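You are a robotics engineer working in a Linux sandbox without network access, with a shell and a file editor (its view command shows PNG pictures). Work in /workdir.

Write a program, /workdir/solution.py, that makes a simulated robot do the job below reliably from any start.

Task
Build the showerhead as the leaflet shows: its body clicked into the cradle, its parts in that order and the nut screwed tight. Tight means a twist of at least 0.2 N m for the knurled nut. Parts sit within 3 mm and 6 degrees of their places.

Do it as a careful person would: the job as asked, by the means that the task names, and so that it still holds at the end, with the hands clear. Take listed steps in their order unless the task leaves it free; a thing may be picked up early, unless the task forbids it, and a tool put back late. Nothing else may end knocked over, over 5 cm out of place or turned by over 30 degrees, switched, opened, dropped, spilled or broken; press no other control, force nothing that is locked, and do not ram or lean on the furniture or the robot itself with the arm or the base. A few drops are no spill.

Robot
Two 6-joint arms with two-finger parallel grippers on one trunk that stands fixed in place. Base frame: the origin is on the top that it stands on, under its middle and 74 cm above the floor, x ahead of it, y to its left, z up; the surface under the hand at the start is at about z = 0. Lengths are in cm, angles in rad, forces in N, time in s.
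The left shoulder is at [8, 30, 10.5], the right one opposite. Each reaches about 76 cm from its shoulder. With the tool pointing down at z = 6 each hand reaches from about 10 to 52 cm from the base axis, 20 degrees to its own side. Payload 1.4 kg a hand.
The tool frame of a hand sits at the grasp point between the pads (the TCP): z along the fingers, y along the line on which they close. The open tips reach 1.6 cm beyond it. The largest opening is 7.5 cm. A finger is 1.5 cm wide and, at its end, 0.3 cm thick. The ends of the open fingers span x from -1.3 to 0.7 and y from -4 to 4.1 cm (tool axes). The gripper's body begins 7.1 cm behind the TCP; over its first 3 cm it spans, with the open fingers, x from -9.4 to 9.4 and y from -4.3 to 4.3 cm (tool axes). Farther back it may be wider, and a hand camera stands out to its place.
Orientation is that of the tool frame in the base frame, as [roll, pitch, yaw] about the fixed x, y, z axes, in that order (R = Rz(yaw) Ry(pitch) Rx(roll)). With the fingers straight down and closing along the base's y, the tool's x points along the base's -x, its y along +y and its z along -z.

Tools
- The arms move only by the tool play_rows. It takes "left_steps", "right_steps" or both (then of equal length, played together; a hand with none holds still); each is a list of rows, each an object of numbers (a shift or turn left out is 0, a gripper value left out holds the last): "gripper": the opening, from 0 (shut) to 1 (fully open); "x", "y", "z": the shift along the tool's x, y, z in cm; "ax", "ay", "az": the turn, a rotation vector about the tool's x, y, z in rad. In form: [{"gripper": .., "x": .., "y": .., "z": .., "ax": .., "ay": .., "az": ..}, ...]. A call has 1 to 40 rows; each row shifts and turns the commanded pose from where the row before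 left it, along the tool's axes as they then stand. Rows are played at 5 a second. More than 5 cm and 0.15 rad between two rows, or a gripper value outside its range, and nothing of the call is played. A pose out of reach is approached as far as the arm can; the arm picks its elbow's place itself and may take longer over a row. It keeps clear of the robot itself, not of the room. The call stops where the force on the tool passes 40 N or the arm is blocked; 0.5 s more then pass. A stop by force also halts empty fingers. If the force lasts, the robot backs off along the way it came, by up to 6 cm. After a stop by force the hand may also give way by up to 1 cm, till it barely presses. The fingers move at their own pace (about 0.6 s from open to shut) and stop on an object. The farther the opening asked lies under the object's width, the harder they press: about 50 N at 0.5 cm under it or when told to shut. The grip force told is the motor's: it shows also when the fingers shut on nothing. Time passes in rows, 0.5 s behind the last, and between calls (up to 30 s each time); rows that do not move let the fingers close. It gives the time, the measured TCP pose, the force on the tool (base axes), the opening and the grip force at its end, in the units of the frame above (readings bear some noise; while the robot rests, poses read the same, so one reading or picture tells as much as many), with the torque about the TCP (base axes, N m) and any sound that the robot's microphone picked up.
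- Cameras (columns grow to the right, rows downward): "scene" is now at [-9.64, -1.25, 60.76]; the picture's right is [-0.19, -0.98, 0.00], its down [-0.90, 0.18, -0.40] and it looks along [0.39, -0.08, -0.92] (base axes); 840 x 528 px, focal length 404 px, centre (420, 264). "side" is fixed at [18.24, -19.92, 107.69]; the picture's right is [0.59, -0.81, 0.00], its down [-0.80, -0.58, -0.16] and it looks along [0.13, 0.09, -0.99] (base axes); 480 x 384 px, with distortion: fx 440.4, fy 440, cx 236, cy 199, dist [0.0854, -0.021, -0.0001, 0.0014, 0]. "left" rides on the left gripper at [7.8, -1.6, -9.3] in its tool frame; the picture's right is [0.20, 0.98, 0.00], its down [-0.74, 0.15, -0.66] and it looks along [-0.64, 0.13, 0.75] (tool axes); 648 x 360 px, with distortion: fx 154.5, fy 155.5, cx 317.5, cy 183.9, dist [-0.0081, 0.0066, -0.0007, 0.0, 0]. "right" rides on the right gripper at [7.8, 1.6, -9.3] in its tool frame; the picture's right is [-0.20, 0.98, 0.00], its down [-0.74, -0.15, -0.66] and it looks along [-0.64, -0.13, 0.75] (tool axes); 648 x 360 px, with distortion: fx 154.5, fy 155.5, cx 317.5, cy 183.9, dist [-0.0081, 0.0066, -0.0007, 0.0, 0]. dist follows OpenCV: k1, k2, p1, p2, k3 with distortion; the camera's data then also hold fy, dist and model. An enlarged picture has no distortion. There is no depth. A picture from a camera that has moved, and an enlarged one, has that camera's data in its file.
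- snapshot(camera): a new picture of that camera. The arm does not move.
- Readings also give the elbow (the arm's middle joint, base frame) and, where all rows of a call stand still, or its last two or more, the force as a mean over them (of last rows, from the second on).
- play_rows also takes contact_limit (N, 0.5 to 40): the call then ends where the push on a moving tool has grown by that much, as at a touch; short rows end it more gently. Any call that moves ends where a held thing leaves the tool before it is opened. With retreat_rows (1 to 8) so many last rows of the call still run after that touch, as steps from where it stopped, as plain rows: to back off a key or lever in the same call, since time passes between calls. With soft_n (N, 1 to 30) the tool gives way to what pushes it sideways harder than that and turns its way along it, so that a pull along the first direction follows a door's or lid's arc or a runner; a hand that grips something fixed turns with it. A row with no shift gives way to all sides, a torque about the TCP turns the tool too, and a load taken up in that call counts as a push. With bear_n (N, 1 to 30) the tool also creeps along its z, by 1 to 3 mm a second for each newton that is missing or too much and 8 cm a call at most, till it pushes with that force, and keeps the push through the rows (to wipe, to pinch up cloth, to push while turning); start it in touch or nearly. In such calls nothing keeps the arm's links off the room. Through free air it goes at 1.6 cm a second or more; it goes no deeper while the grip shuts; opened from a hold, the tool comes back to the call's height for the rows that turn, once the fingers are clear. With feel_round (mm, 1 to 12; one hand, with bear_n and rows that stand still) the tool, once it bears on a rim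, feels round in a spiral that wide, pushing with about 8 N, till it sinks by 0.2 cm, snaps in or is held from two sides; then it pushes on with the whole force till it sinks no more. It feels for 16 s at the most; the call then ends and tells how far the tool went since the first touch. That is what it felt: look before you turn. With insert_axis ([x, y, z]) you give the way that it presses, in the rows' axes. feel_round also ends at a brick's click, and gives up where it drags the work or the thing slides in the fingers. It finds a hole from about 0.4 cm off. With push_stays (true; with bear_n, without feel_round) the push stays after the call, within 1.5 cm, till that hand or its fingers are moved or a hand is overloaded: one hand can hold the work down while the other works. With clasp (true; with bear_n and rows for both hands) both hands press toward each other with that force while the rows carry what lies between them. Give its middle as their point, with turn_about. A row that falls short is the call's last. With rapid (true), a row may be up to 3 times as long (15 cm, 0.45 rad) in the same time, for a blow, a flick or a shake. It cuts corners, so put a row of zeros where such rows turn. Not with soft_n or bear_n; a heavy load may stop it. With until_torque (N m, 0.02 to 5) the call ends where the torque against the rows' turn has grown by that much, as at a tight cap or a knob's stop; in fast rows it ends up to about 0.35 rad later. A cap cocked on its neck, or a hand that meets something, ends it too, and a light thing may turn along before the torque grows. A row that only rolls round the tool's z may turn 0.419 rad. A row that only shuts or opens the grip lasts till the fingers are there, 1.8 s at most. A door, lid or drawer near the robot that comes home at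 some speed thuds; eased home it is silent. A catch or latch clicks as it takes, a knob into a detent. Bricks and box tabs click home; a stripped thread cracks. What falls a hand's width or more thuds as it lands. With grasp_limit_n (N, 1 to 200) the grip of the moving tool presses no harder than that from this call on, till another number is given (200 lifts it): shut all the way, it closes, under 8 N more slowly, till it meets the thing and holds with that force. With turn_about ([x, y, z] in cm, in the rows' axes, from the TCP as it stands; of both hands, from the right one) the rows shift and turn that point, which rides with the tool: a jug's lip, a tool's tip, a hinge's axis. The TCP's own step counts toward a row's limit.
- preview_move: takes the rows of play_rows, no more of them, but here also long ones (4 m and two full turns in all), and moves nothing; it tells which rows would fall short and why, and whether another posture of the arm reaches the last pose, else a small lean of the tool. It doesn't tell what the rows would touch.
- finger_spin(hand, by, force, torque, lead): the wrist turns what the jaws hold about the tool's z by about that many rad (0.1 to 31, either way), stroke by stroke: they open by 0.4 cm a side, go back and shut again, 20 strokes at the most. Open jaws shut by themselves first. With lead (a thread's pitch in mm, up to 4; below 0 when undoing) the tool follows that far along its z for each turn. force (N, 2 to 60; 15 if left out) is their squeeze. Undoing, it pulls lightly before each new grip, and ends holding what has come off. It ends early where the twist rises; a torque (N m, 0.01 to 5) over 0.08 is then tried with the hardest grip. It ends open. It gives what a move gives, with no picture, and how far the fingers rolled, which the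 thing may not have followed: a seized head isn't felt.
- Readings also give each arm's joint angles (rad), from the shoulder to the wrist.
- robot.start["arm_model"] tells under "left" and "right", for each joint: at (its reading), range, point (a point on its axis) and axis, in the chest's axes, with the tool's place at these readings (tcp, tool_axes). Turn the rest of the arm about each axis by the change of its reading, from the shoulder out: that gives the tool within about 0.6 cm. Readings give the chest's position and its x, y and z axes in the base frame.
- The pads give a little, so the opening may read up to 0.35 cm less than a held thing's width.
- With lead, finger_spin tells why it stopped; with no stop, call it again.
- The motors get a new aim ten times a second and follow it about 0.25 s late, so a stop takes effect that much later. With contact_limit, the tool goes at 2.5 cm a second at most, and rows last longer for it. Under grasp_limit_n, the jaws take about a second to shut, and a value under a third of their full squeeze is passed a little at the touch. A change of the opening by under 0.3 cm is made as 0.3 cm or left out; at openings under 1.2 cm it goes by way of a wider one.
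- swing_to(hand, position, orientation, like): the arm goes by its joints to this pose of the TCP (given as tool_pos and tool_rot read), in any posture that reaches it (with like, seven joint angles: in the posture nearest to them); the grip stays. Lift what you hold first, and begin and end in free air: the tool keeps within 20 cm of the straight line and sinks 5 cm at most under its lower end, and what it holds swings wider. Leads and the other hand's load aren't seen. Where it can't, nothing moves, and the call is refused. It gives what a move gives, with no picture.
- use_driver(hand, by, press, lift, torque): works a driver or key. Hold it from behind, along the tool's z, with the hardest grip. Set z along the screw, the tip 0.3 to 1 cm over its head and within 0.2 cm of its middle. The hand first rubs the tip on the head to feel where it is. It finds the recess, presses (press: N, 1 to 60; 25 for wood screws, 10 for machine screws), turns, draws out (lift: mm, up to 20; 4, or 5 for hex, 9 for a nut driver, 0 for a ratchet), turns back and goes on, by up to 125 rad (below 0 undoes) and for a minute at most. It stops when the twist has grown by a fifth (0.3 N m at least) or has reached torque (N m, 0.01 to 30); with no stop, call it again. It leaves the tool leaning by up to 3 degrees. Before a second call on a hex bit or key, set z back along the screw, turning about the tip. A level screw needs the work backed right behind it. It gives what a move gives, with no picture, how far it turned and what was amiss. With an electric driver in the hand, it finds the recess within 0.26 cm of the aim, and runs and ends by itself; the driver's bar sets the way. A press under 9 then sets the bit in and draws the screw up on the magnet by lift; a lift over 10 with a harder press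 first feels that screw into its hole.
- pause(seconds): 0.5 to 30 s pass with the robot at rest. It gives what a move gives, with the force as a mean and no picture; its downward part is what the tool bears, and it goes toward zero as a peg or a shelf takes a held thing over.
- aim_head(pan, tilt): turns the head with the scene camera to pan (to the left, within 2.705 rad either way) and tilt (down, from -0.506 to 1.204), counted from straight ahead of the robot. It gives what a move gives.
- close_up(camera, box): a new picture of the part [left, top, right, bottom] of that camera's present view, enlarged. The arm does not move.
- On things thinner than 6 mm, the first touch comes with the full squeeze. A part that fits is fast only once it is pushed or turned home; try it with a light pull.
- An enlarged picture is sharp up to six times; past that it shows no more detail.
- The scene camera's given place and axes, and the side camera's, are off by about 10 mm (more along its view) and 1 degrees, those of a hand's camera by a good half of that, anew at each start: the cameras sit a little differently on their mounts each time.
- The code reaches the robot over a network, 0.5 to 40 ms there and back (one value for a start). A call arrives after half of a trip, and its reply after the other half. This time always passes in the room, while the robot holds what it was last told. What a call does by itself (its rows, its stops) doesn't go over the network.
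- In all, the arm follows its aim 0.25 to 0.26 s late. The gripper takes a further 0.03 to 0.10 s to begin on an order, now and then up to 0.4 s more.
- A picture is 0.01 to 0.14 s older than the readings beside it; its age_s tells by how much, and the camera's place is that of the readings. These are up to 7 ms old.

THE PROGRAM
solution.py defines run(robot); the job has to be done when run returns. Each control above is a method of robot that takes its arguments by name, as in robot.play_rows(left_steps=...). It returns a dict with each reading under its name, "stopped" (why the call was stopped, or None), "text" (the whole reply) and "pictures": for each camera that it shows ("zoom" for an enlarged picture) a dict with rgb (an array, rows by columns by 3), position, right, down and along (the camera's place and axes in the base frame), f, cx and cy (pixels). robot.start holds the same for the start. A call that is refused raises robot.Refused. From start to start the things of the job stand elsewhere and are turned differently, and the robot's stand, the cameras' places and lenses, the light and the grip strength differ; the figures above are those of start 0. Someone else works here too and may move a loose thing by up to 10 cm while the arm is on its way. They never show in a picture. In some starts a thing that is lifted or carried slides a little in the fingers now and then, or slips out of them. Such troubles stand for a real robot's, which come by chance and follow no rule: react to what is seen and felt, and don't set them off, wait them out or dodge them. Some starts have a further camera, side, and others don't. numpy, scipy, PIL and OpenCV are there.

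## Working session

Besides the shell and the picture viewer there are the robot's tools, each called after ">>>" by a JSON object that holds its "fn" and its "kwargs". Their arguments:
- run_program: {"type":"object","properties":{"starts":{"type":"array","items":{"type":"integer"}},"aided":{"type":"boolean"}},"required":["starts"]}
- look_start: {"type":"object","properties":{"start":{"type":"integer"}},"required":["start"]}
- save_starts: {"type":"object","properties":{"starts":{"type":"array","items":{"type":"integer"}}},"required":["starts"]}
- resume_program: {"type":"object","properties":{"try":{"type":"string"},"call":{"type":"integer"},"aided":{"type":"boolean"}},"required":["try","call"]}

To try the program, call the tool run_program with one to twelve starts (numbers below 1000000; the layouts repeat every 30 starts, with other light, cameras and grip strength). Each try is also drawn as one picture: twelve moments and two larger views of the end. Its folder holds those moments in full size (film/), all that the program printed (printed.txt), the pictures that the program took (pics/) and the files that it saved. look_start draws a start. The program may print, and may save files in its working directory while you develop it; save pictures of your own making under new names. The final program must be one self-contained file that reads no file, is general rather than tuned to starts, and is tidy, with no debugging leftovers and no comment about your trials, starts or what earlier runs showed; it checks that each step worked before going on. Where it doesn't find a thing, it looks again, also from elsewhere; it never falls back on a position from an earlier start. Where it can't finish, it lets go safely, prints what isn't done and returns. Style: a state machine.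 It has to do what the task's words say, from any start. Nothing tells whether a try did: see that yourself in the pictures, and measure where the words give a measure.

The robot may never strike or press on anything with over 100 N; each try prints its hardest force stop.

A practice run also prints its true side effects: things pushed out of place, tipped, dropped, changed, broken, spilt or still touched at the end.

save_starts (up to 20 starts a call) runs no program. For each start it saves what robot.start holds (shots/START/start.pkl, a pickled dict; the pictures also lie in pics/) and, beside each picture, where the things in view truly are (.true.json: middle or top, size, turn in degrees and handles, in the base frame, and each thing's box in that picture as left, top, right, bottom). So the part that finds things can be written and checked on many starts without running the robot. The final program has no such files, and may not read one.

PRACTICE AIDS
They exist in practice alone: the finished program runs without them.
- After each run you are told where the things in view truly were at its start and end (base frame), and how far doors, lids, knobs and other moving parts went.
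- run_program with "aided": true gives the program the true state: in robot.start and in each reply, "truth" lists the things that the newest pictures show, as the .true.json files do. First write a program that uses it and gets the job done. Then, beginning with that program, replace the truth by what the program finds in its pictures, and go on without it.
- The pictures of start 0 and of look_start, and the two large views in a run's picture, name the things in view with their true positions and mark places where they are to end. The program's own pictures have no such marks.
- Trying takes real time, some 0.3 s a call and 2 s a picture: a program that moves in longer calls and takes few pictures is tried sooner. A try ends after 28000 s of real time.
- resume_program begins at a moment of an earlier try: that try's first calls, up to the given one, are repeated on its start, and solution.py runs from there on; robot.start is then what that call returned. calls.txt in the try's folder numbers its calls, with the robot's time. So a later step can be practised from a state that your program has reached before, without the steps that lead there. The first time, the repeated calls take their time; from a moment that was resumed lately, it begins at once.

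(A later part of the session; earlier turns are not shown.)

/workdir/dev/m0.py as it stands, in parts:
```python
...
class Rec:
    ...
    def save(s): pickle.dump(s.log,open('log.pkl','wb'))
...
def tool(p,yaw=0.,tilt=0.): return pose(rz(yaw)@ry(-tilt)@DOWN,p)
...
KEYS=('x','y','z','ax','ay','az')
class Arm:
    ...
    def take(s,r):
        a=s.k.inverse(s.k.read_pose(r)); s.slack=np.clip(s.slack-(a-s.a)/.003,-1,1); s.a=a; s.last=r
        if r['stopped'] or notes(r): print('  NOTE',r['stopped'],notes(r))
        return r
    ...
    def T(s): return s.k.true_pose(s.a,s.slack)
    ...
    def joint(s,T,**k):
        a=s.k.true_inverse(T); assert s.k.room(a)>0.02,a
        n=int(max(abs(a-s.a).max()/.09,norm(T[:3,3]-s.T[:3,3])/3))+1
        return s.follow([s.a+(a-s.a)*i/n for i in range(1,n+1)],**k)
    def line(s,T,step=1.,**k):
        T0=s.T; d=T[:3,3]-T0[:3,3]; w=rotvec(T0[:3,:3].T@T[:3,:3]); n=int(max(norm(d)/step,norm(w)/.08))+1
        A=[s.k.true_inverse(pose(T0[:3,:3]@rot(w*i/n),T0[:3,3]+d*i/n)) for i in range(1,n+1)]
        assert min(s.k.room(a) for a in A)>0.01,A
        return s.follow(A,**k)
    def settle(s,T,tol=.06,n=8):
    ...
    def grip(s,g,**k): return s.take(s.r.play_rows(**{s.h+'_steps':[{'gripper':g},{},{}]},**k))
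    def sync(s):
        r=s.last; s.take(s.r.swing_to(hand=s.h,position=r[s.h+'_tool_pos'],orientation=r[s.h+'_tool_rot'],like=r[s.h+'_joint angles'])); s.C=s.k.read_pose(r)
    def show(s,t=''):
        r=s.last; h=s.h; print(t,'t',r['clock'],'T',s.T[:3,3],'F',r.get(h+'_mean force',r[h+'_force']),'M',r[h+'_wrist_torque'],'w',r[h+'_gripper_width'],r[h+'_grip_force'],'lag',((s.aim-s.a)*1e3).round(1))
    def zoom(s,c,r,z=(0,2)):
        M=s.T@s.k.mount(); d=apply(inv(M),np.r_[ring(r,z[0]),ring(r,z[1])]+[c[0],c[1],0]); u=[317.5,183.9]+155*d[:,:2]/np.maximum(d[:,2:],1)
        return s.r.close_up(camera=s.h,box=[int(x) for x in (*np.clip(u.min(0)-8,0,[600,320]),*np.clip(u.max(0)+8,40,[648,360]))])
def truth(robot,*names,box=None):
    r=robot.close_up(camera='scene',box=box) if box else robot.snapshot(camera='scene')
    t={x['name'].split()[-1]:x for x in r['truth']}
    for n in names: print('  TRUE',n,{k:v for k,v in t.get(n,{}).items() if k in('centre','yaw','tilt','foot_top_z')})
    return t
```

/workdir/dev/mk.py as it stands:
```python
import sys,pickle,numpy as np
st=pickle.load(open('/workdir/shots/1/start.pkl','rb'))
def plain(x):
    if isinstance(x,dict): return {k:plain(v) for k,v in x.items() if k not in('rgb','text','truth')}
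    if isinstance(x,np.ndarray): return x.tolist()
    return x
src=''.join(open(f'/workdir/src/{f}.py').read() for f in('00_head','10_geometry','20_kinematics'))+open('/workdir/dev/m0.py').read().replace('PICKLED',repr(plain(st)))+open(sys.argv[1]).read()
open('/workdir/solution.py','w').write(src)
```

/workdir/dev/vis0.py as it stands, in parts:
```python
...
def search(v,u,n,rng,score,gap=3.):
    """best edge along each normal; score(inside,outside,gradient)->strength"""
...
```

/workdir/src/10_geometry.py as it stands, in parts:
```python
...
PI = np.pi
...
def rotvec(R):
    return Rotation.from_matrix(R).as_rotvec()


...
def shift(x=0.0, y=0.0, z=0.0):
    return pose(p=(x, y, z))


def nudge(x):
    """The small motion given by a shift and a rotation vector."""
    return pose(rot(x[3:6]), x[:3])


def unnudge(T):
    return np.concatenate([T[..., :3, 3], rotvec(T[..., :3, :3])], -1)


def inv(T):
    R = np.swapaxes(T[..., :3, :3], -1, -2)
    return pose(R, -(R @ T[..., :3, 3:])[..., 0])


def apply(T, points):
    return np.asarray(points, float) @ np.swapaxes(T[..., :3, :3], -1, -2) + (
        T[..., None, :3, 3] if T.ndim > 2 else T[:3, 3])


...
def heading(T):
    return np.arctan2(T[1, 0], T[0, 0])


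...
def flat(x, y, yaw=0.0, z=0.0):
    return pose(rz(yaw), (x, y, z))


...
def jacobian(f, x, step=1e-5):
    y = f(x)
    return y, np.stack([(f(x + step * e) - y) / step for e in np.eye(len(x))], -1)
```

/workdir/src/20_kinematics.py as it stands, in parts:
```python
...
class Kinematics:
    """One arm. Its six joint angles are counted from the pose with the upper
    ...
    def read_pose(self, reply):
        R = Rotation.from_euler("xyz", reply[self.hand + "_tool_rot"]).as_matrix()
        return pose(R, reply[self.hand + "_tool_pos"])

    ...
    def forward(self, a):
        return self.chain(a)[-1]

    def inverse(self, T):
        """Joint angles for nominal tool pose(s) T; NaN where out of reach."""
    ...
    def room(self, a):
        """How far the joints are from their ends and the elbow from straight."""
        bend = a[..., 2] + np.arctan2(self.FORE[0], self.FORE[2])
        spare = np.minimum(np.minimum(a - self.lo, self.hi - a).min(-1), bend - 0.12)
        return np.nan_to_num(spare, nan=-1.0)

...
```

```bash
cd /workdir; cat > /tmp/a.py <<'E'
import pickle,numpy as np,sys
for f in ('00_head','10_geometry','20_kinematics'): exec(open(f'/workdir/src/{f}.py').read())
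np.set_printoptions(precision=2,suppress=True,linewidth=200)
start=pickle.load(open('shots/1/start.pkl','rb')); h='right'; k=Kinematics(h,start); D=[]; C=None
for run in ('011','012','013'):
  L=pickle.load(open(f'runs/{run}_start1/log.pkl','rb'))
  if run=='013': C=Cs[42]
  Cs={}
  for i,(n,kw,r) in enumerate(L):
    if n=='swing_to': C=k.read_pose(L[0][2])
    if n!='play_rows': continue
    for row in kw[h+'_steps']: C=C@nudge([row.get(x,0) for x in('x','y','z','ax','ay','az')])
    Cs[i]=C
    a=k.inverse(k.read_pose(r)); T=k.forward(a)
    _,J=jacobian(lambda a:np.r_[(X:=k.forward(a))[:3,3]/100,rotvec(X[:3,:3]@T[:3,:3].T)],a)
    tau=-J.T@np.r_[r[h+'_mean force'],r[h+'_wrist_torque']]; D.append((tau,k.inverse(C)-a))
    if run!='011' and r['clock']>30: print(r['clock'],tau,D[-1][1]*1e3)
t,l=map(np.array,zip(*D))
for j in range(6):
    c=np.polyfit(l[:,j],t[:,j],1); print(j,c,(np.polyval(c,l[:,j])-t[:,j]).std(),t[:,j].std())
E
python /tmp/a.py
```

```text
30.2 [ 0.42  1.18  2.6   2.06  0.01 -0.16] [  3.77 -24.12  18.99 -31.23 -14.59   4.63]
31.8 [ 0.3   0.86  2.23  1.84  0.   -0.2 ] [  3.91 -23.06  16.74 -27.66 -13.07   5.28]
33.4 [ 0.28  1.02  2.73  2.14  0.12 -0.16] [  4.74 -25.03  18.44 -28.95  -2.71   9.56]
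35.0 [ 0.15  1.17  2.66  1.97  0.06 -0.23] [  4.26 -23.7   22.67 -32.77  -9.33  -7.3 ]
36.6 [ 0.33  2.08  3.51  2.32  0.2  -0.12] [  3.56 -22.72  27.48 -35.65  16.68  13.48]
38.4 [ 0.38  2.53  3.77  2.23  0.15 -0.1 ] [  3.59 -14.73  29.46 -39.04  16.68  12.66]
40.4 [ 0.26  4.78  4.43  1.51  0.13 -0.1 ] [  2.29  31.94  33.08 -42.84  16.67  11.26]
42.5 [ 0.19  5.3   4.47  1.29  0.11 -0.11] [  0.11  31.29  49.28 -59.67  14.85   9.47]
44.9 [ 0.21  5.64  4.59  1.15 -0.   -0.08] [  0.31  43.39  47.59 -60.65  10.32   5.18]
47.7 [ 0.29  6.49  5.1   1.16 -0.06 -0.04] [  1.31  53.    50.05 -65.62  12.16  11.15]
48.9 [-0.39 -0.5  -2.26 -1.97 -0.31  0.33] [ -1.85  19.92 -10.32   8.48 -13.06  10.77]
50.3 [-0.44 -1.18 -2.84 -2.24 -0.23  0.31] [ -2.15  20.86 -12.23   6.37 -12.08   7.63]
52.4 [-0.15 -1.59 -3.32 -2.69 -0.06  0.31] [ -0.39  29.27 -29.63  21.05  -0.74   0.22]
55.8 [-0.14  0.58  2.07  1.35 -0.1  -0.04] [  0.43 -22.83  17.76 -14.89 -17.29 -14.13]
49.2 [ 0.44  7.27  5.32  0.88 -0.03 -0.01] [  2.06  67.22  48.55 -69.     9.67  10.36]
50.8 [ 0.35  7.81  5.46  0.68 -0.11 -0.  ] [  1.32  77.54  54.31 -77.5    8.14  11.63]
52.4 [ 0.46  8.4   5.42  0.35 -0.14  0.05] [  0.59  86.95  55.84 -82.16   8.28  11.72]
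54.0 [ 0.12  6.43  3.27 -0.63 -0.2   0.16] [  2.74  83.47  37.6  -60.36   4.88   9.71]
55.6 [ 0.16  4.59  0.9  -1.86 -0.16  0.25] [  2.08  79.99  19.95 -39.09   5.07  10.36]
57.2 [ 0.15  3.2  -0.51 -2.38 -0.19  0.35] [  2.63  75.54   5.77 -25.84   4.43  10.61]
58.8 [ 0.02  2.37 -1.06 -2.45 -0.16  0.36] [  2.56  63.73   2.89 -19.73   4.54   9.87]
60.4 [ 0.07  1.49 -1.58 -2.43 -0.07  0.34] [ 2.82 56.27 -7.84 -5.43  4.22 10.72]
62.0 [ 0.03  0.3  -2.4  -2.57 -0.03  0.34] [  3.41  45.75 -12.81   1.81   3.01  10.42]
63.5 [-0.14 -0.68 -2.99 -2.56 -0.02  0.36] [  2.96  37.81 -21.41  10.59   4.34   8.42]
65.1 [-0.09 -1.45 -3.56 -2.69 -0.02  0.33] [  3.21  28.81 -28.85  19.43   2.49   4.82]
66.7 [-0.43 -2.49 -4.3  -2.83 -0.04  0.27] [  3.54  16.91 -30.07  22.56   2.72  -1.16]
68.3 [-0.1  -3.5  -4.95 -2.89  0.12  0.24] [  2.76   8.99 -39.15  32.07   2.97  -5.59]
69.9 [-0.36 -4.2  -5.43 -2.96  0.06  0.22] [  2.09  -0.84 -45.72  38.92   3.8   -9.51]
71.5 [-0.34 -5.44 -6.19 -3.04  0.14  0.21] [  2.73 -12.17 -48.95  42.45   4.4  -13.98]
0 [45.37 -0.  ] 0.2100228346418323 0.2967163622116606
1 [39.66  0.  ] 2.1052247768710193 2.4344122016174548
2 [106.29   0.08] 0.9686809574222218 2.7069355069233865
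3 [-37.85  -0.63] 1.4083688556684009 1.6802040921406445
4 [4.18 0.  ] 0.12050328411771558 0.12895309112057687
5 [ 7.06 -0.  ] 0.19445589789015177 0.20214883851821994
```

```bash
cd /workdir; grep -n "" runs/013_start1/calls.txt | sed -n '1,3p;40,52p'; cat > dev/e8.py <<'E'
def run(robot):
    robot=Rec(robot)
    try: go(robot)
    finally: robot.save()
def pad(p,yaw,tilt): return tool(p,yaw,tilt)@shift(-.15,0,-1.05)
def go(robot):
    R=Arm(robot,'right'); L=Arm(robot,'left'); box=[350,170,450,260]; C=np.array([30.98,8.07])
    v=R.k.read_pose(R.last)[:3,:3].T@[0,0,4.8]
    R.take(robot.play_rows(right_steps=[dict(zip('xyz',map(float,v/3)))]*3+[{},{},{'gripper':.4},{},{}]+[dict(zip('xyz',map(float,v/3)))]*3)); R.sync()
    R.joint(tool([35,-25,10],0,.2)); L.sync(); t=truth(robot,'body')
    for name,c,r,h,dy,tilt,zrel in (('strainer',(6.5,16.2),2.9,.8,PI/2,0,4.7),('filter',(54.2,22.11),2.9,1,0,.35,4.6),('cartridge',(15.27,-.19),2.9,1,0,0,4.7),('rotor',(48.8,32.77),2.8,.8,0,.2,4.9),('seal',(22.62,4.27),.9,.8,0,0,5.7),('plate',(46.21,10.94),1.9,1.6,0,.25,5.75)):
        print(name); az=np.arctan2(c[1]-30,c[0]-6); zp=.75 if name!='plate' else 1.3
        T=pad([*c,zp],az+dy,tilt); up=shift(z=8.5)@T; w=min(1,(2*r+1.6)/7.5)
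        L.joint(up,grip=w); L.line(shift(z=2)@T); L.settle(shift(z=2)@T,.1); L.line(T,step=.5); L.settle(T,.08)
        L.grip(0,grasp_limit_n=12 if name=='seal' else 200); L.show('gripped'); L.zoom(c,r+1); tt=truth(robot,name)[name]; 
        held=inv(L.T)@flat(*tt['centre'][:2],heading(L.T))
        L.line(up); at=lambda z:flat(*C,-.72+dy+PI,z)@inv(held)
        L.joint(at(8.9)); L.settle(at(8.5),.05); truth(robot,name,box=box); L.zoom(C,5.5,(6,9))
        for z in (7.5,6.7,6,zrel):
            if z<zrel: continue
            L.line(at(z),step=.3); L.show('z %.1f'%z); truth(robot,name,box=box)
        L.grip(min(1,(2*r+.5)/7.5)); L.show('open'); L.line(at(10.)); truth(robot,name,box=box); L.zoom(C,5.5,(6,9))
E
python dev/mk.py dev/e8.py
```

```text
1:1 0.8 s swing_to
2:2 2.3 s play_rows
3:3 4.7 s play_rows
40:40 44.9 s play_rows
41:41 45.0 s close_up
42:42 47.7 s play_rows
43:43 49.2 s play_rows
44:44 49.3 s close_up
45:45 50.8 s play_rows
46:46 50.9 s close_up
47:47 52.4 s play_rows
48:48 52.5 s close_up
49:49 54.0 s play_rows
50:50 54.0 s close_up
51:51 55.6 s play_rows
52:52 55.6 s close_up
```

>>> {"fn": "resume_program", "kwargs": {"try": "runs/013_start1", "call": 47, "aided": true}}

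```text
start 1: the program crashed; ended at 79 s after 22 calls; force stops 0; side effects: none; picture: runs/014_start1/film.png
truly, at the start (base frame, cm): mesh strainer middle [6.5, 16.2, 0.4], turned -173.0 degrees; pleated filter middle [54.2, 22.1, 0.5], turned -55.0 degrees; bead cartridge middle [15.3, -0.2, 0.5], turned -121.0 degrees; spray rotor middle [48.8, 32.8, 0.4], turned 5.0 degrees; spindle seal middle [22.6, 4.3, 0.4], turned 35.0 degrees; spray plate middle [46.2, 10.9, 0.8], turned -170.0 degrees; showerhead body middle [39.4, -31.3, 3.5], turned -145.0 degrees; knurled nut middle [41.8, -4.7, 0.7], turned 174.0 degrees; showerhead leaflet middle [65.5, -6.9, 13.3], turned -88.0 degrees
truly, at the end (base frame, cm): mesh strainer middle [6.5, 16.2, 0.4], turned -173.0 degrees; pleated filter middle [54.2, 22.1, 0.5], turned -55.0 degrees; bead cartridge middle [15.3, -0.2, 0.5], turned -121.0 degrees; spray rotor middle [48.8, 32.8, 0.4], turned 5.0 degrees; spindle seal middle [22.6, 4.3, 0.4], turned 35.0 degrees; spray plate middle [46.2, 10.9, 0.8], turned -170.0 degrees; showerhead body middle [31.0, 0.4, 4.7], turned -90.0 degrees; knurled nut middle [41.8, -4.7, 0.7], turned 174.0 degrees; showerhead leaflet middle [65.5, -6.9, 13.3], turned -88.0 degrees
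r as the arm can: row 1 (row 1: the arm would meet the robot's body; short by 0.9 cm and 0.105 rad)"]
  NOTE None ["left hand out of reach, approached as far as the arm can: row 1 (row 1: the arm would meet the robot's body; short by 0.8 cm and 0.105 rad)"]
  settle 39.32/8 34.70/375 44.53/9 28.72/196 28.72/196 28.69/198 28.69/198 28.69/198
  NOTE None ['left hand out of reach, approached as far as the arm can: row 3 (row 3: joint 4 at its end (1 is at the shoulder); short by 1.8 cm and 0.14 rad)']
  NOTE None ['left hand out of reach, approached as far as the arm can: row 1 (row 1: joint 4 at its end (1 is at the shoulder); short by 1.9 cm and 0.017 rad)']
  NOTE None ["left hand out of reach, approached as far as the arm can: row 3 (row 3: the arm would meet the robot's body; short by 1.3 cm and 0.14 rad)"]
  NOTE None ["left hand out of reach, approached as far as the arm can: row 1 (row 1: the arm would meet the robot's body; short by 0.8 cm and 0.105 rad)"]
  NOTE None ["left hand out of reach, approached as far as the arm can: row 1 (row 1: the arm would meet the robot's body; short by 0.5 cm and 0.087 rad)"]
  NOTE None ["left hand out of reach, approached as far as the arm can: row 1 (row 1: the arm would meet the robot's body; short by 0.3 cm and 0.105 rad)"]
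Traceback (most recent call last):
  File "solution.py", line 318, in run
    try: go(robot)
         ~~^^^^^^^
  File "solution.py", line 329, in go
    L.joint(up,grip=w); L.line(shift(z=2)@T); L.settle(shift(z=2)@T,.1); L.line(T,step=.5); L.settle(T,.08)
                                                                                            ~~~~~~~~^^^^^^^
  File "solution.py", line 299, in settle
    s.play([aim],hold=2)
    ~~~~~~^^^^^^^^^^^^^^
  File "solution.py", line 271, in play
    r=s.take(s.r.play_rows(**{s.h+'_steps':rows[i:i+40]},**k))
             ~~~~~~~~~~~~~^^^^^^^^^^^^^^^^^^^^^^^^^^^^^^^^^^^
  File "solution.py", line 235, in f
    t=time.time(); r=getattr(s.r,n)(**k)
                     ~~~~~~~~~~~~~~^^^^^
Refused: row 1 steps farther than a row can; nothing moved
```

```bash
cd /workdir; d=$(ls -d runs/* | tail -1); sed 's/ M \[[^]]*\]//; s/ lag .*//' $d/printed.txt | cut -c1-200
```

```text
  TRUE body {'centre': [31.0, 0.4, 4.7], 'yaw': -90.0, 'tilt': 0, 'foot_top_z': [1.2, 8.2]}
strainer
  NOTE None ["left hand out of reach, approached as far as the arm can: row 4 (row 4: the arm would meet the robot's body; short by 0.9 cm and 0.0 rad)"]
  NOTE None ["left hand out of reach, approached as far as the arm can: row 3 (row 3: the arm would meet the robot's body; short by 0.9 cm and 0.07 rad)"]
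  NOTE None ["left hand out of reach, approached as far as the arm can: row 1 (row 1: the arm would meet the robot's body; short by 1.3 cm and 0.122 rad)"]
  NOTE None ["left hand out of reach, approached as far as the arm can: row 1 (row 1: the arm would meet the robot's body; short by 1.2 cm and 0.105 rad)"]
  NOTE None ["left hand out of reach, approached as far as the arm can: row 1 (row 1: the arm would meet the robot's body; short by 1.1 cm and 0.105 rad)"]
  NOTE None ["left hand out of reach, approached as far as the arm can: row 1 (row 1: the arm would meet the robot's body; short by 0.9 cm and 0.105 rad)"]
  NOTE None ["left hand out of reach, approached as far as the arm can: row 1 (row 1: the arm would meet the robot's body; short by 0.8 cm and 0.105 rad)"]
  settle 39.32/8 34.70/375 44.53/9 28.72/196 28.72/196 28.69/198 28.69/198 28.69/198
  NOTE None ['left hand out of reach, approached as far as the arm can: row 3 (row 3: joint 4 at its end (1 is at the shoulder); short by 1.8 cm and 0.14 rad)']
  NOTE None ['left hand out of reach, approached as far as the arm can: row 1 (row 1: joint 4 at its end (1 is at the shoulder); short by 1.9 cm and 0.017 rad)']
  NOTE None ["left hand out of reach, approached as far as the arm can: row 3 (row 3: the arm would meet the robot's body; short by 1.3 cm and 0.14 rad)"]
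  NOTE None ["left hand out of reach, approached as far as the arm can: row 1 (row 1: the arm would meet the robot's body; short by 0.8 cm and 0.105 rad)"]
  NOTE None ["left hand out of reach, approached as far as the arm can: row 1 (row 1: the arm would meet the robot's body; short by 0.5 cm and 0.087 rad)"]
  NOTE None ["left hand out of reach, approached as far as the arm can: row 1 (row 1: the arm would meet the robot's body; short by 0.3 cm and 0.105 rad)"]
Traceback (most recent call last):
  File "solution.py", line 318, in run
    try: go(robot)
         ~~^^^^^^^
  File "solution.py", line 329, in go
    L.joint(up,grip=w); L.line(shift(z=2)@T); L.settle(shift(z=2)@T,.1); L.line(T,step=.5); L.settle(T,.08)
                                                                                            ~~~~~~~~^^^^^^^
  File "solution.py", line 299, in settle
    s.play([aim],hold=2)
    ~~~~~~^^^^^^^^^^^^^^
  File "solution.py", line 271, in play
    r=s.take(s.r.play_rows(**{s.h+'_steps':rows[i:i+40]},**k))
             ~~~~~~~~~~~~~^^^^^^^^^^^^^^^^^^^^^^^^^^^^^^^^^^^
  File "solution.py", line 235, in f
    t=time.time(); r=getattr(s.r,n)(**k)
                     ~~~~~~~~~~~~~~^^^^^
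Refused: row 1 steps farther than a row can; nothing moved
```

```bash
cd /workdir; cat > dev/e9.py <<'E'
def run(robot):
    L=Arm(robot,'left'); rng=np.random.default_rng(0); out=[]; t0=time.time()
    while len(out)<1500 and time.time()-t0<400:
        p=np.array([rng.uniform(-14,26),rng.uniform(-12,50),rng.uniform(1.8,8)]); az=np.arctan2(p[1]-30,p[0]-6)
        T=tool(p,az+rng.uniform(-2,2),rng.uniform(-.6,.5)); U=shift(z=12-p[2])@T; a=L.k.inverse(T); au=L.k.inverse(U)
        if min(L.k.room(a),L.k.room(au))<.03: continue
        P=[L.k.forward(x) for x in np.linspace(L.a,np.r_[au[0],L.a[1:]],5)]+[U,T]
        rows=[dict(zip(KEYS,map(float,unnudge(inv(A)@B)))) for A,B in zip(P,P[1:])]
        try: r=robot.preview_move(left_steps=rows)
        except robot.Refused as e: print(e); continue
        if len(out)<6: print({k:v for k,v in r.items() if k!='truth'})
        out.append((a,T,r['text']))
    print(len(out),time.time()-t0); pickle.dump(out,open('prev.pkl','wb'))
E
python dev/mk.py dev/e9.py
```

```text
(no output)
```

>>> {"fn": "run_program", "kwargs": {"starts": [1], "aided": true}}

```text
start 1: the program ran to its end; ended at 46 s after 1500 calls; force stops 0; side effects: none; picture: runs/015_start1/film.png
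truly, at the start (base frame, cm): mesh strainer middle [6.5, 16.2, 0.4], turned -173.0 degrees; pleated filter middle [54.2, 22.1, 0.5], turned -55.0 degrees; bead cartridge middle [15.3, -0.2, 0.5], turned -121.0 degrees; spray rotor middle [48.8, 32.8, 0.4], turned 5.0 degrees; spindle seal middle [22.6, 4.3, 0.4], turned 35.0 degrees; spray plate middle [46.2, 10.9, 0.8], turned -170.0 degrees; showerhead body middle [39.4, -31.3, 3.5], turned -145.0 degrees; knurled nut middle [41.8, -4.7, 0.7], turned 174.0 degrees; showerhead leaflet middle [65.5, -6.9, 13.3], turned -88.0 degrees
truly, at the end (base frame, cm): mesh strainer middle [6.5, 16.2, 0.4], turned -173.0 degrees; pleated filter middle [54.2, 22.1, 0.5], turned -55.0 degrees; bead cartridge middle [15.3, -0.2, 0.5], turned -121.0 degrees; spray rotor middle [48.8, 32.8, 0.4], turned 5.0 degrees; spindle seal middle [22.6, 4.3, 0.4], turned 35.0 degrees; spray plate middle [46.2, 10.9, 0.8], turned -170.0 degrees; showerhead body middle [39.4, -31.3, 3.5], turned -145.0 degrees; knurled nut middle [41.8, -4.7, 0.7], turned 174.0 degrees; showerhead leaflet middle [65.5, -6.9, 13.3], turned -88.0 degrees
{'stopped': None, 'text': 'every row is in reach', 'every row is in reach': '', 'pictures': {}}
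{'stopped': None, 'text': "left hand would fall short: row 6 (row 6: the arm would meet the robot's body; short by 1.2 cm and 0.0 rad; no clear posture reaches the last pose from here; it does with the tool turned by [0.017, 0.262, 0.0] rad about the base axes)", 'left hand would fall short': "row 6 (row 6: the arm would meet the robot's body; short by 1.2 cm and 0.0 rad; no clear posture reaches the last pose from here; it does with the tool turned by [0.017, 0.262, 0.0] rad about the base axes)", 'pictures': {}}
{'stopped': None, 'text': 'every row is in reach', 'every row is in reach': '', 'pictures': {}}
{'stopped': None, 'text': "left hand would fall short: row 4, 5, 6 (row 4: the arm would meet the robot's body; short by 13.9 cm and 0.419 rad; no clear posture reaches the last pose from here; it does with the tool turned by [-0.332, -0.401, 0.035] rad about the base axes)", 'left hand would fall short': "row 4, 5, 6 (row 4: the arm would meet the robot's body; short by 13.9 cm and 0.419 rad; no clear posture reaches the last pose from here; it does with the tool turned by [-0.332, -0.401, 0.035] rad about the base axes)", 'pictures': {}}
{'stopped': None, 'text': 'every row is in reach', 'every row is in reach': '', 'pictures': {}}
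{'stopped': None, 'text': 'every row is in reach', 'every row is in reach': '', 'pictures': {}}
1500 250.74481177330017
```

```bash
cd /workdir; cat > /tmp/a.py <<'E'
import pickle,numpy as np,sys,re,collections
for f in ('00_head','10_geometry','20_kinematics'): exec(open(f'/workdir/src/{f}.py').read())
np.set_printoptions(precision=2,suppress=True,linewidth=200)
start=pickle.load(open('shots/1/start.pkl','rb')); k=Kinematics('left',start)
D=pickle.load(open('runs/015_start1/prev.pkl','rb')); X=[];cnt=collections.Counter()
for a,T,t in D:
    m=re.search(r'\(row (\d): ([^;]*); short by ([\d.]+) cm and ([\d.]+)',t)
    cnt[(m[1],m[2]) if m else 'ok']+=1
    if not m: X.append((a,T,0,0))
    elif 'body' in m[2] and m[1]=='6': X.append((a,T,float(m[3]),float(m[4])))
    elif 'body' in m[2] and m[1]=='5': X.append((k.inverse(shift(z=12-T[2,3])@T),shift(z=12-T[2,3])@T,float(m[3]),9))
print(cnt); pickle.dump(X,open('tmp/self.pkl','wb'))
ims=[]
for P in ((0,0,0),(-4.4,0,-8),(7.8,-1.6,-9.3),(-9,0,-7)):
    im=np.full((800,800,3),255,np.uint8); px=lambda p:(int(400-(p[1]-20)*10),int(400-(p[0]-6)*10))
    for a,T,d,r in X: cv2.circle(im,px(apply(T,P)),3,(0,160,0) if d==0 else (255,0,0) if r==9 else (0,0,255),-1)
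    for c in((0,0),(6,30)):
        for R in(5,10,15): cv2.circle(im,px(c),R*10,(0,0,0),1)
    ims.append(im)
cv2.imwrite('tmp/a.png',np.vstack([np.hstack(ims[:2]),np.hstack(ims[2:])]))
E
python /tmp/a.py
```

```text
Counter({'ok': 786, ('4', "the arm would meet the robot's body"): 265, ('6', "the arm would meet the robot's body"): 171, ('3', "the arm would meet the robot's body"): 150, ('5', "the arm would meet the robot's body"): 126, ('5', 'joint 4 at its end (1 is at the shoulder)'): 2})
```

View /workdir/tmp/a.png

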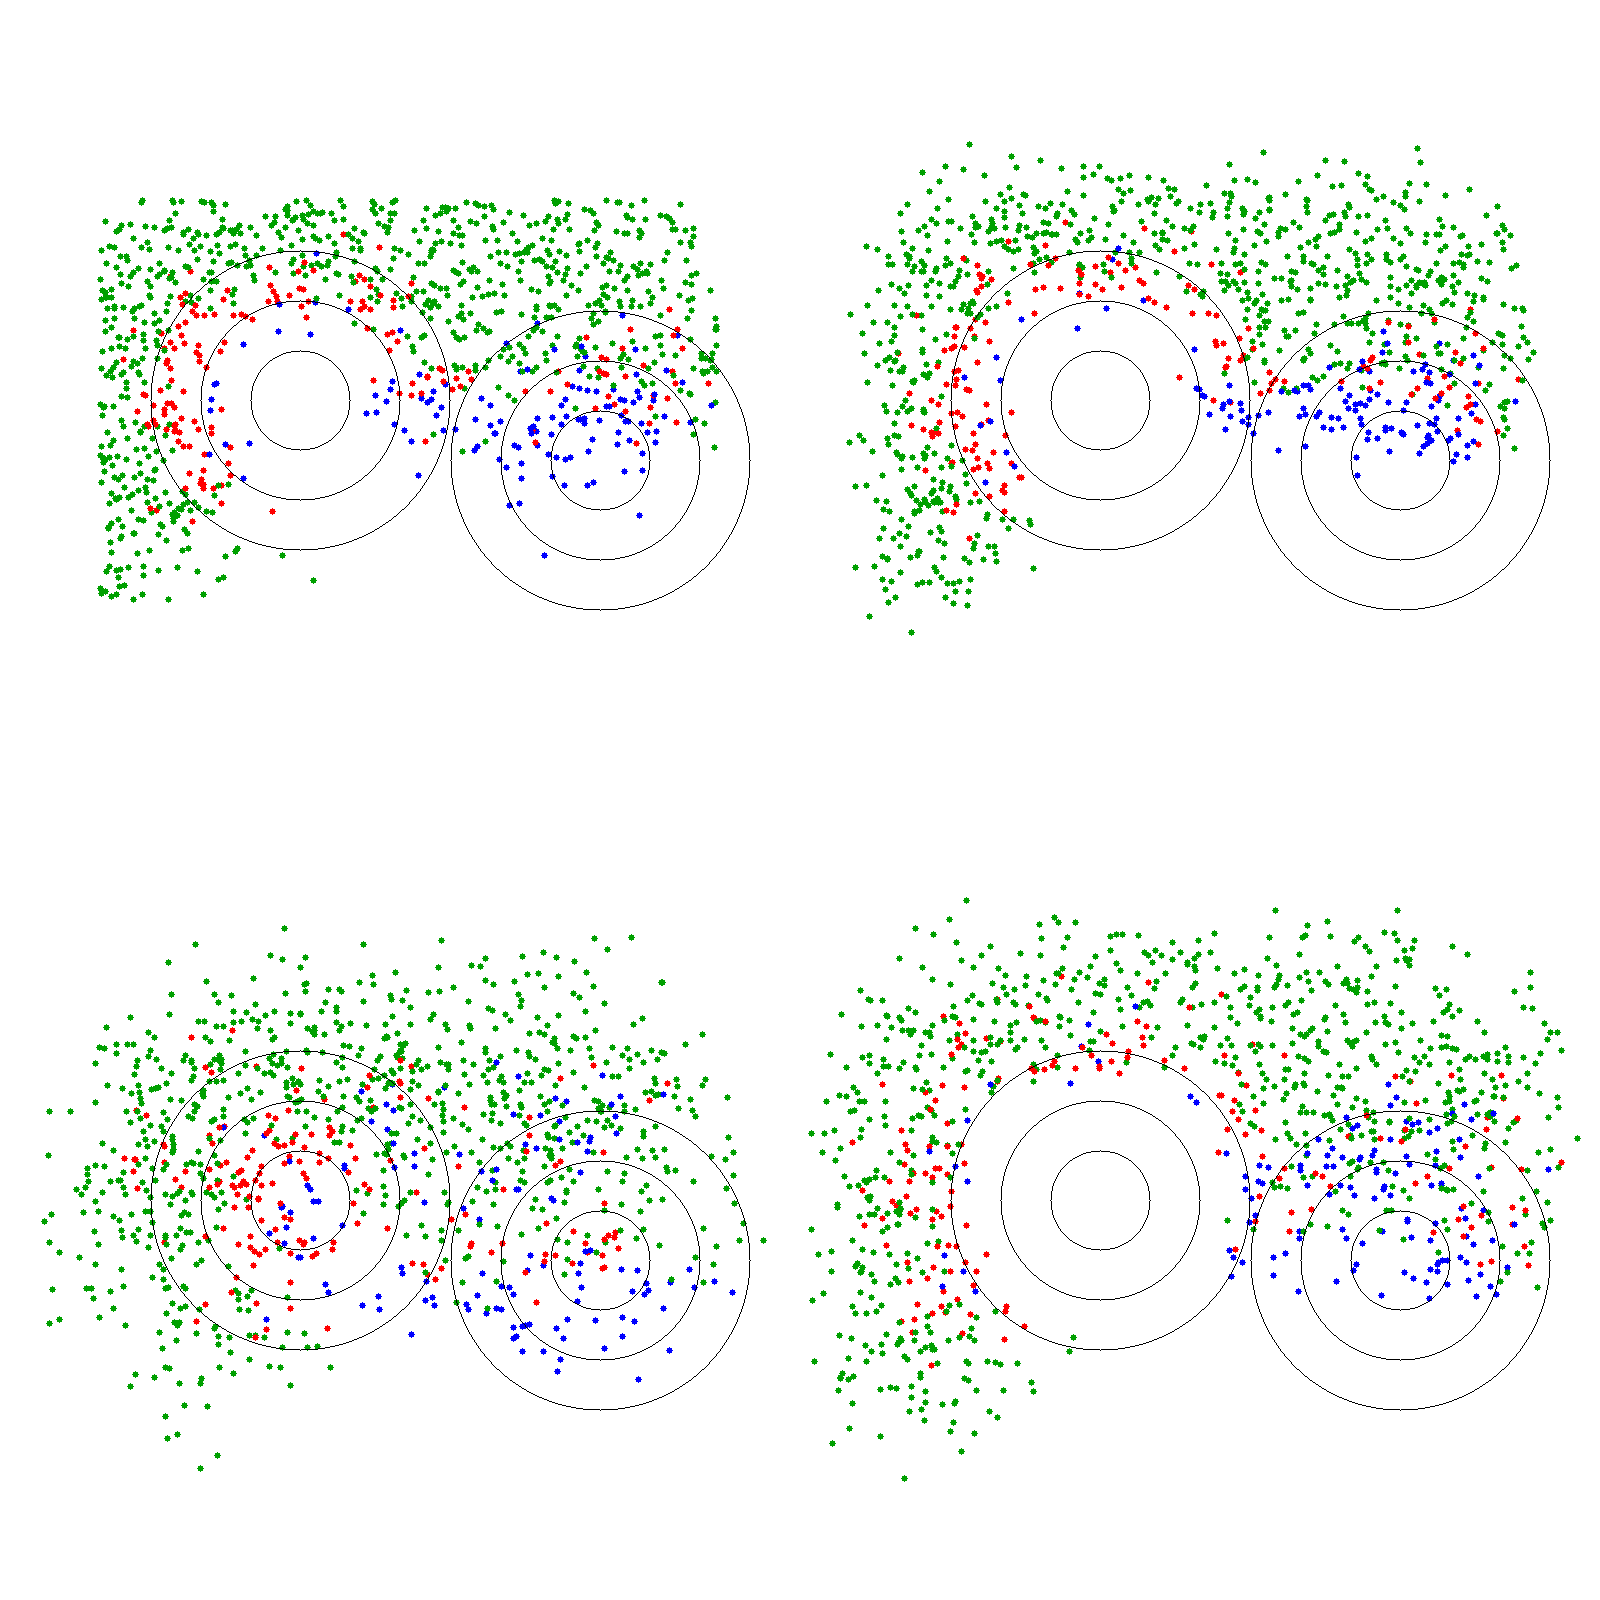

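```bash
cd /workdir; cat > /tmp/a.py <<'E'
import pickle,numpy as np,sys,re,collections
for f in ('00_head','10_geometry','20_kinematics'): exec(open(f'/workdir/src/{f}.py').read())
np.set_printoptions(precision=2,suppress=True,linewidth=200)
start=pickle.load(open('shots/1/start.pkl','rb')); k=Kinematics('left',start)
D=pickle.load(open('runs/015_start1/prev.pkl','rb')); X=[];cnt=collections.Counter()
for a,T,t in D:
    cnt[re.sub(r'-?[\d.]+','#',t.split('rad;')[-1])]+=1
    X.append((a,T,'no clear posture' in t))
print(cnt); pickle.dump(X,open('tmp/self.pkl','wb'))
ims=[]
for P in ((0,0,1),(-4.4,0,-8),(7.8,-1.6,-9.3),(-4.4,0,-24)):
    im=np.full((800,800,3),255,np.uint8); px=lambda p:(int(400-(p[1]-20)*10),int(400-(p[0]-6)*10))
    for a,T,d in X: cv2.circle(im,px(apply(T,P)),3 if T[2,3]<5 else 2,(0,160,0) if d==0 else (0,0,255),-1)
    for c in((0,0),(6,30)):
        for R in(5,10,15): cv2.circle(im,px(c),R*10,(0,0,0),1)
    ims.append(im)
cv2.imwrite('tmp/a.png',np.vstack([np.hstack(ims[:2]),np.hstack(ims[2:])]))
E
python /tmp/a.py
```

```text
Counter({'every row is in reach': 786, ' no clear posture reaches the last pose from here; it does with the tool turned by [#, #, #] rad about the base axes)': 291, ' no clear posture reaches the last pose from here)': 217, ' another posture of the arm reaches the last pose)': 206})
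```

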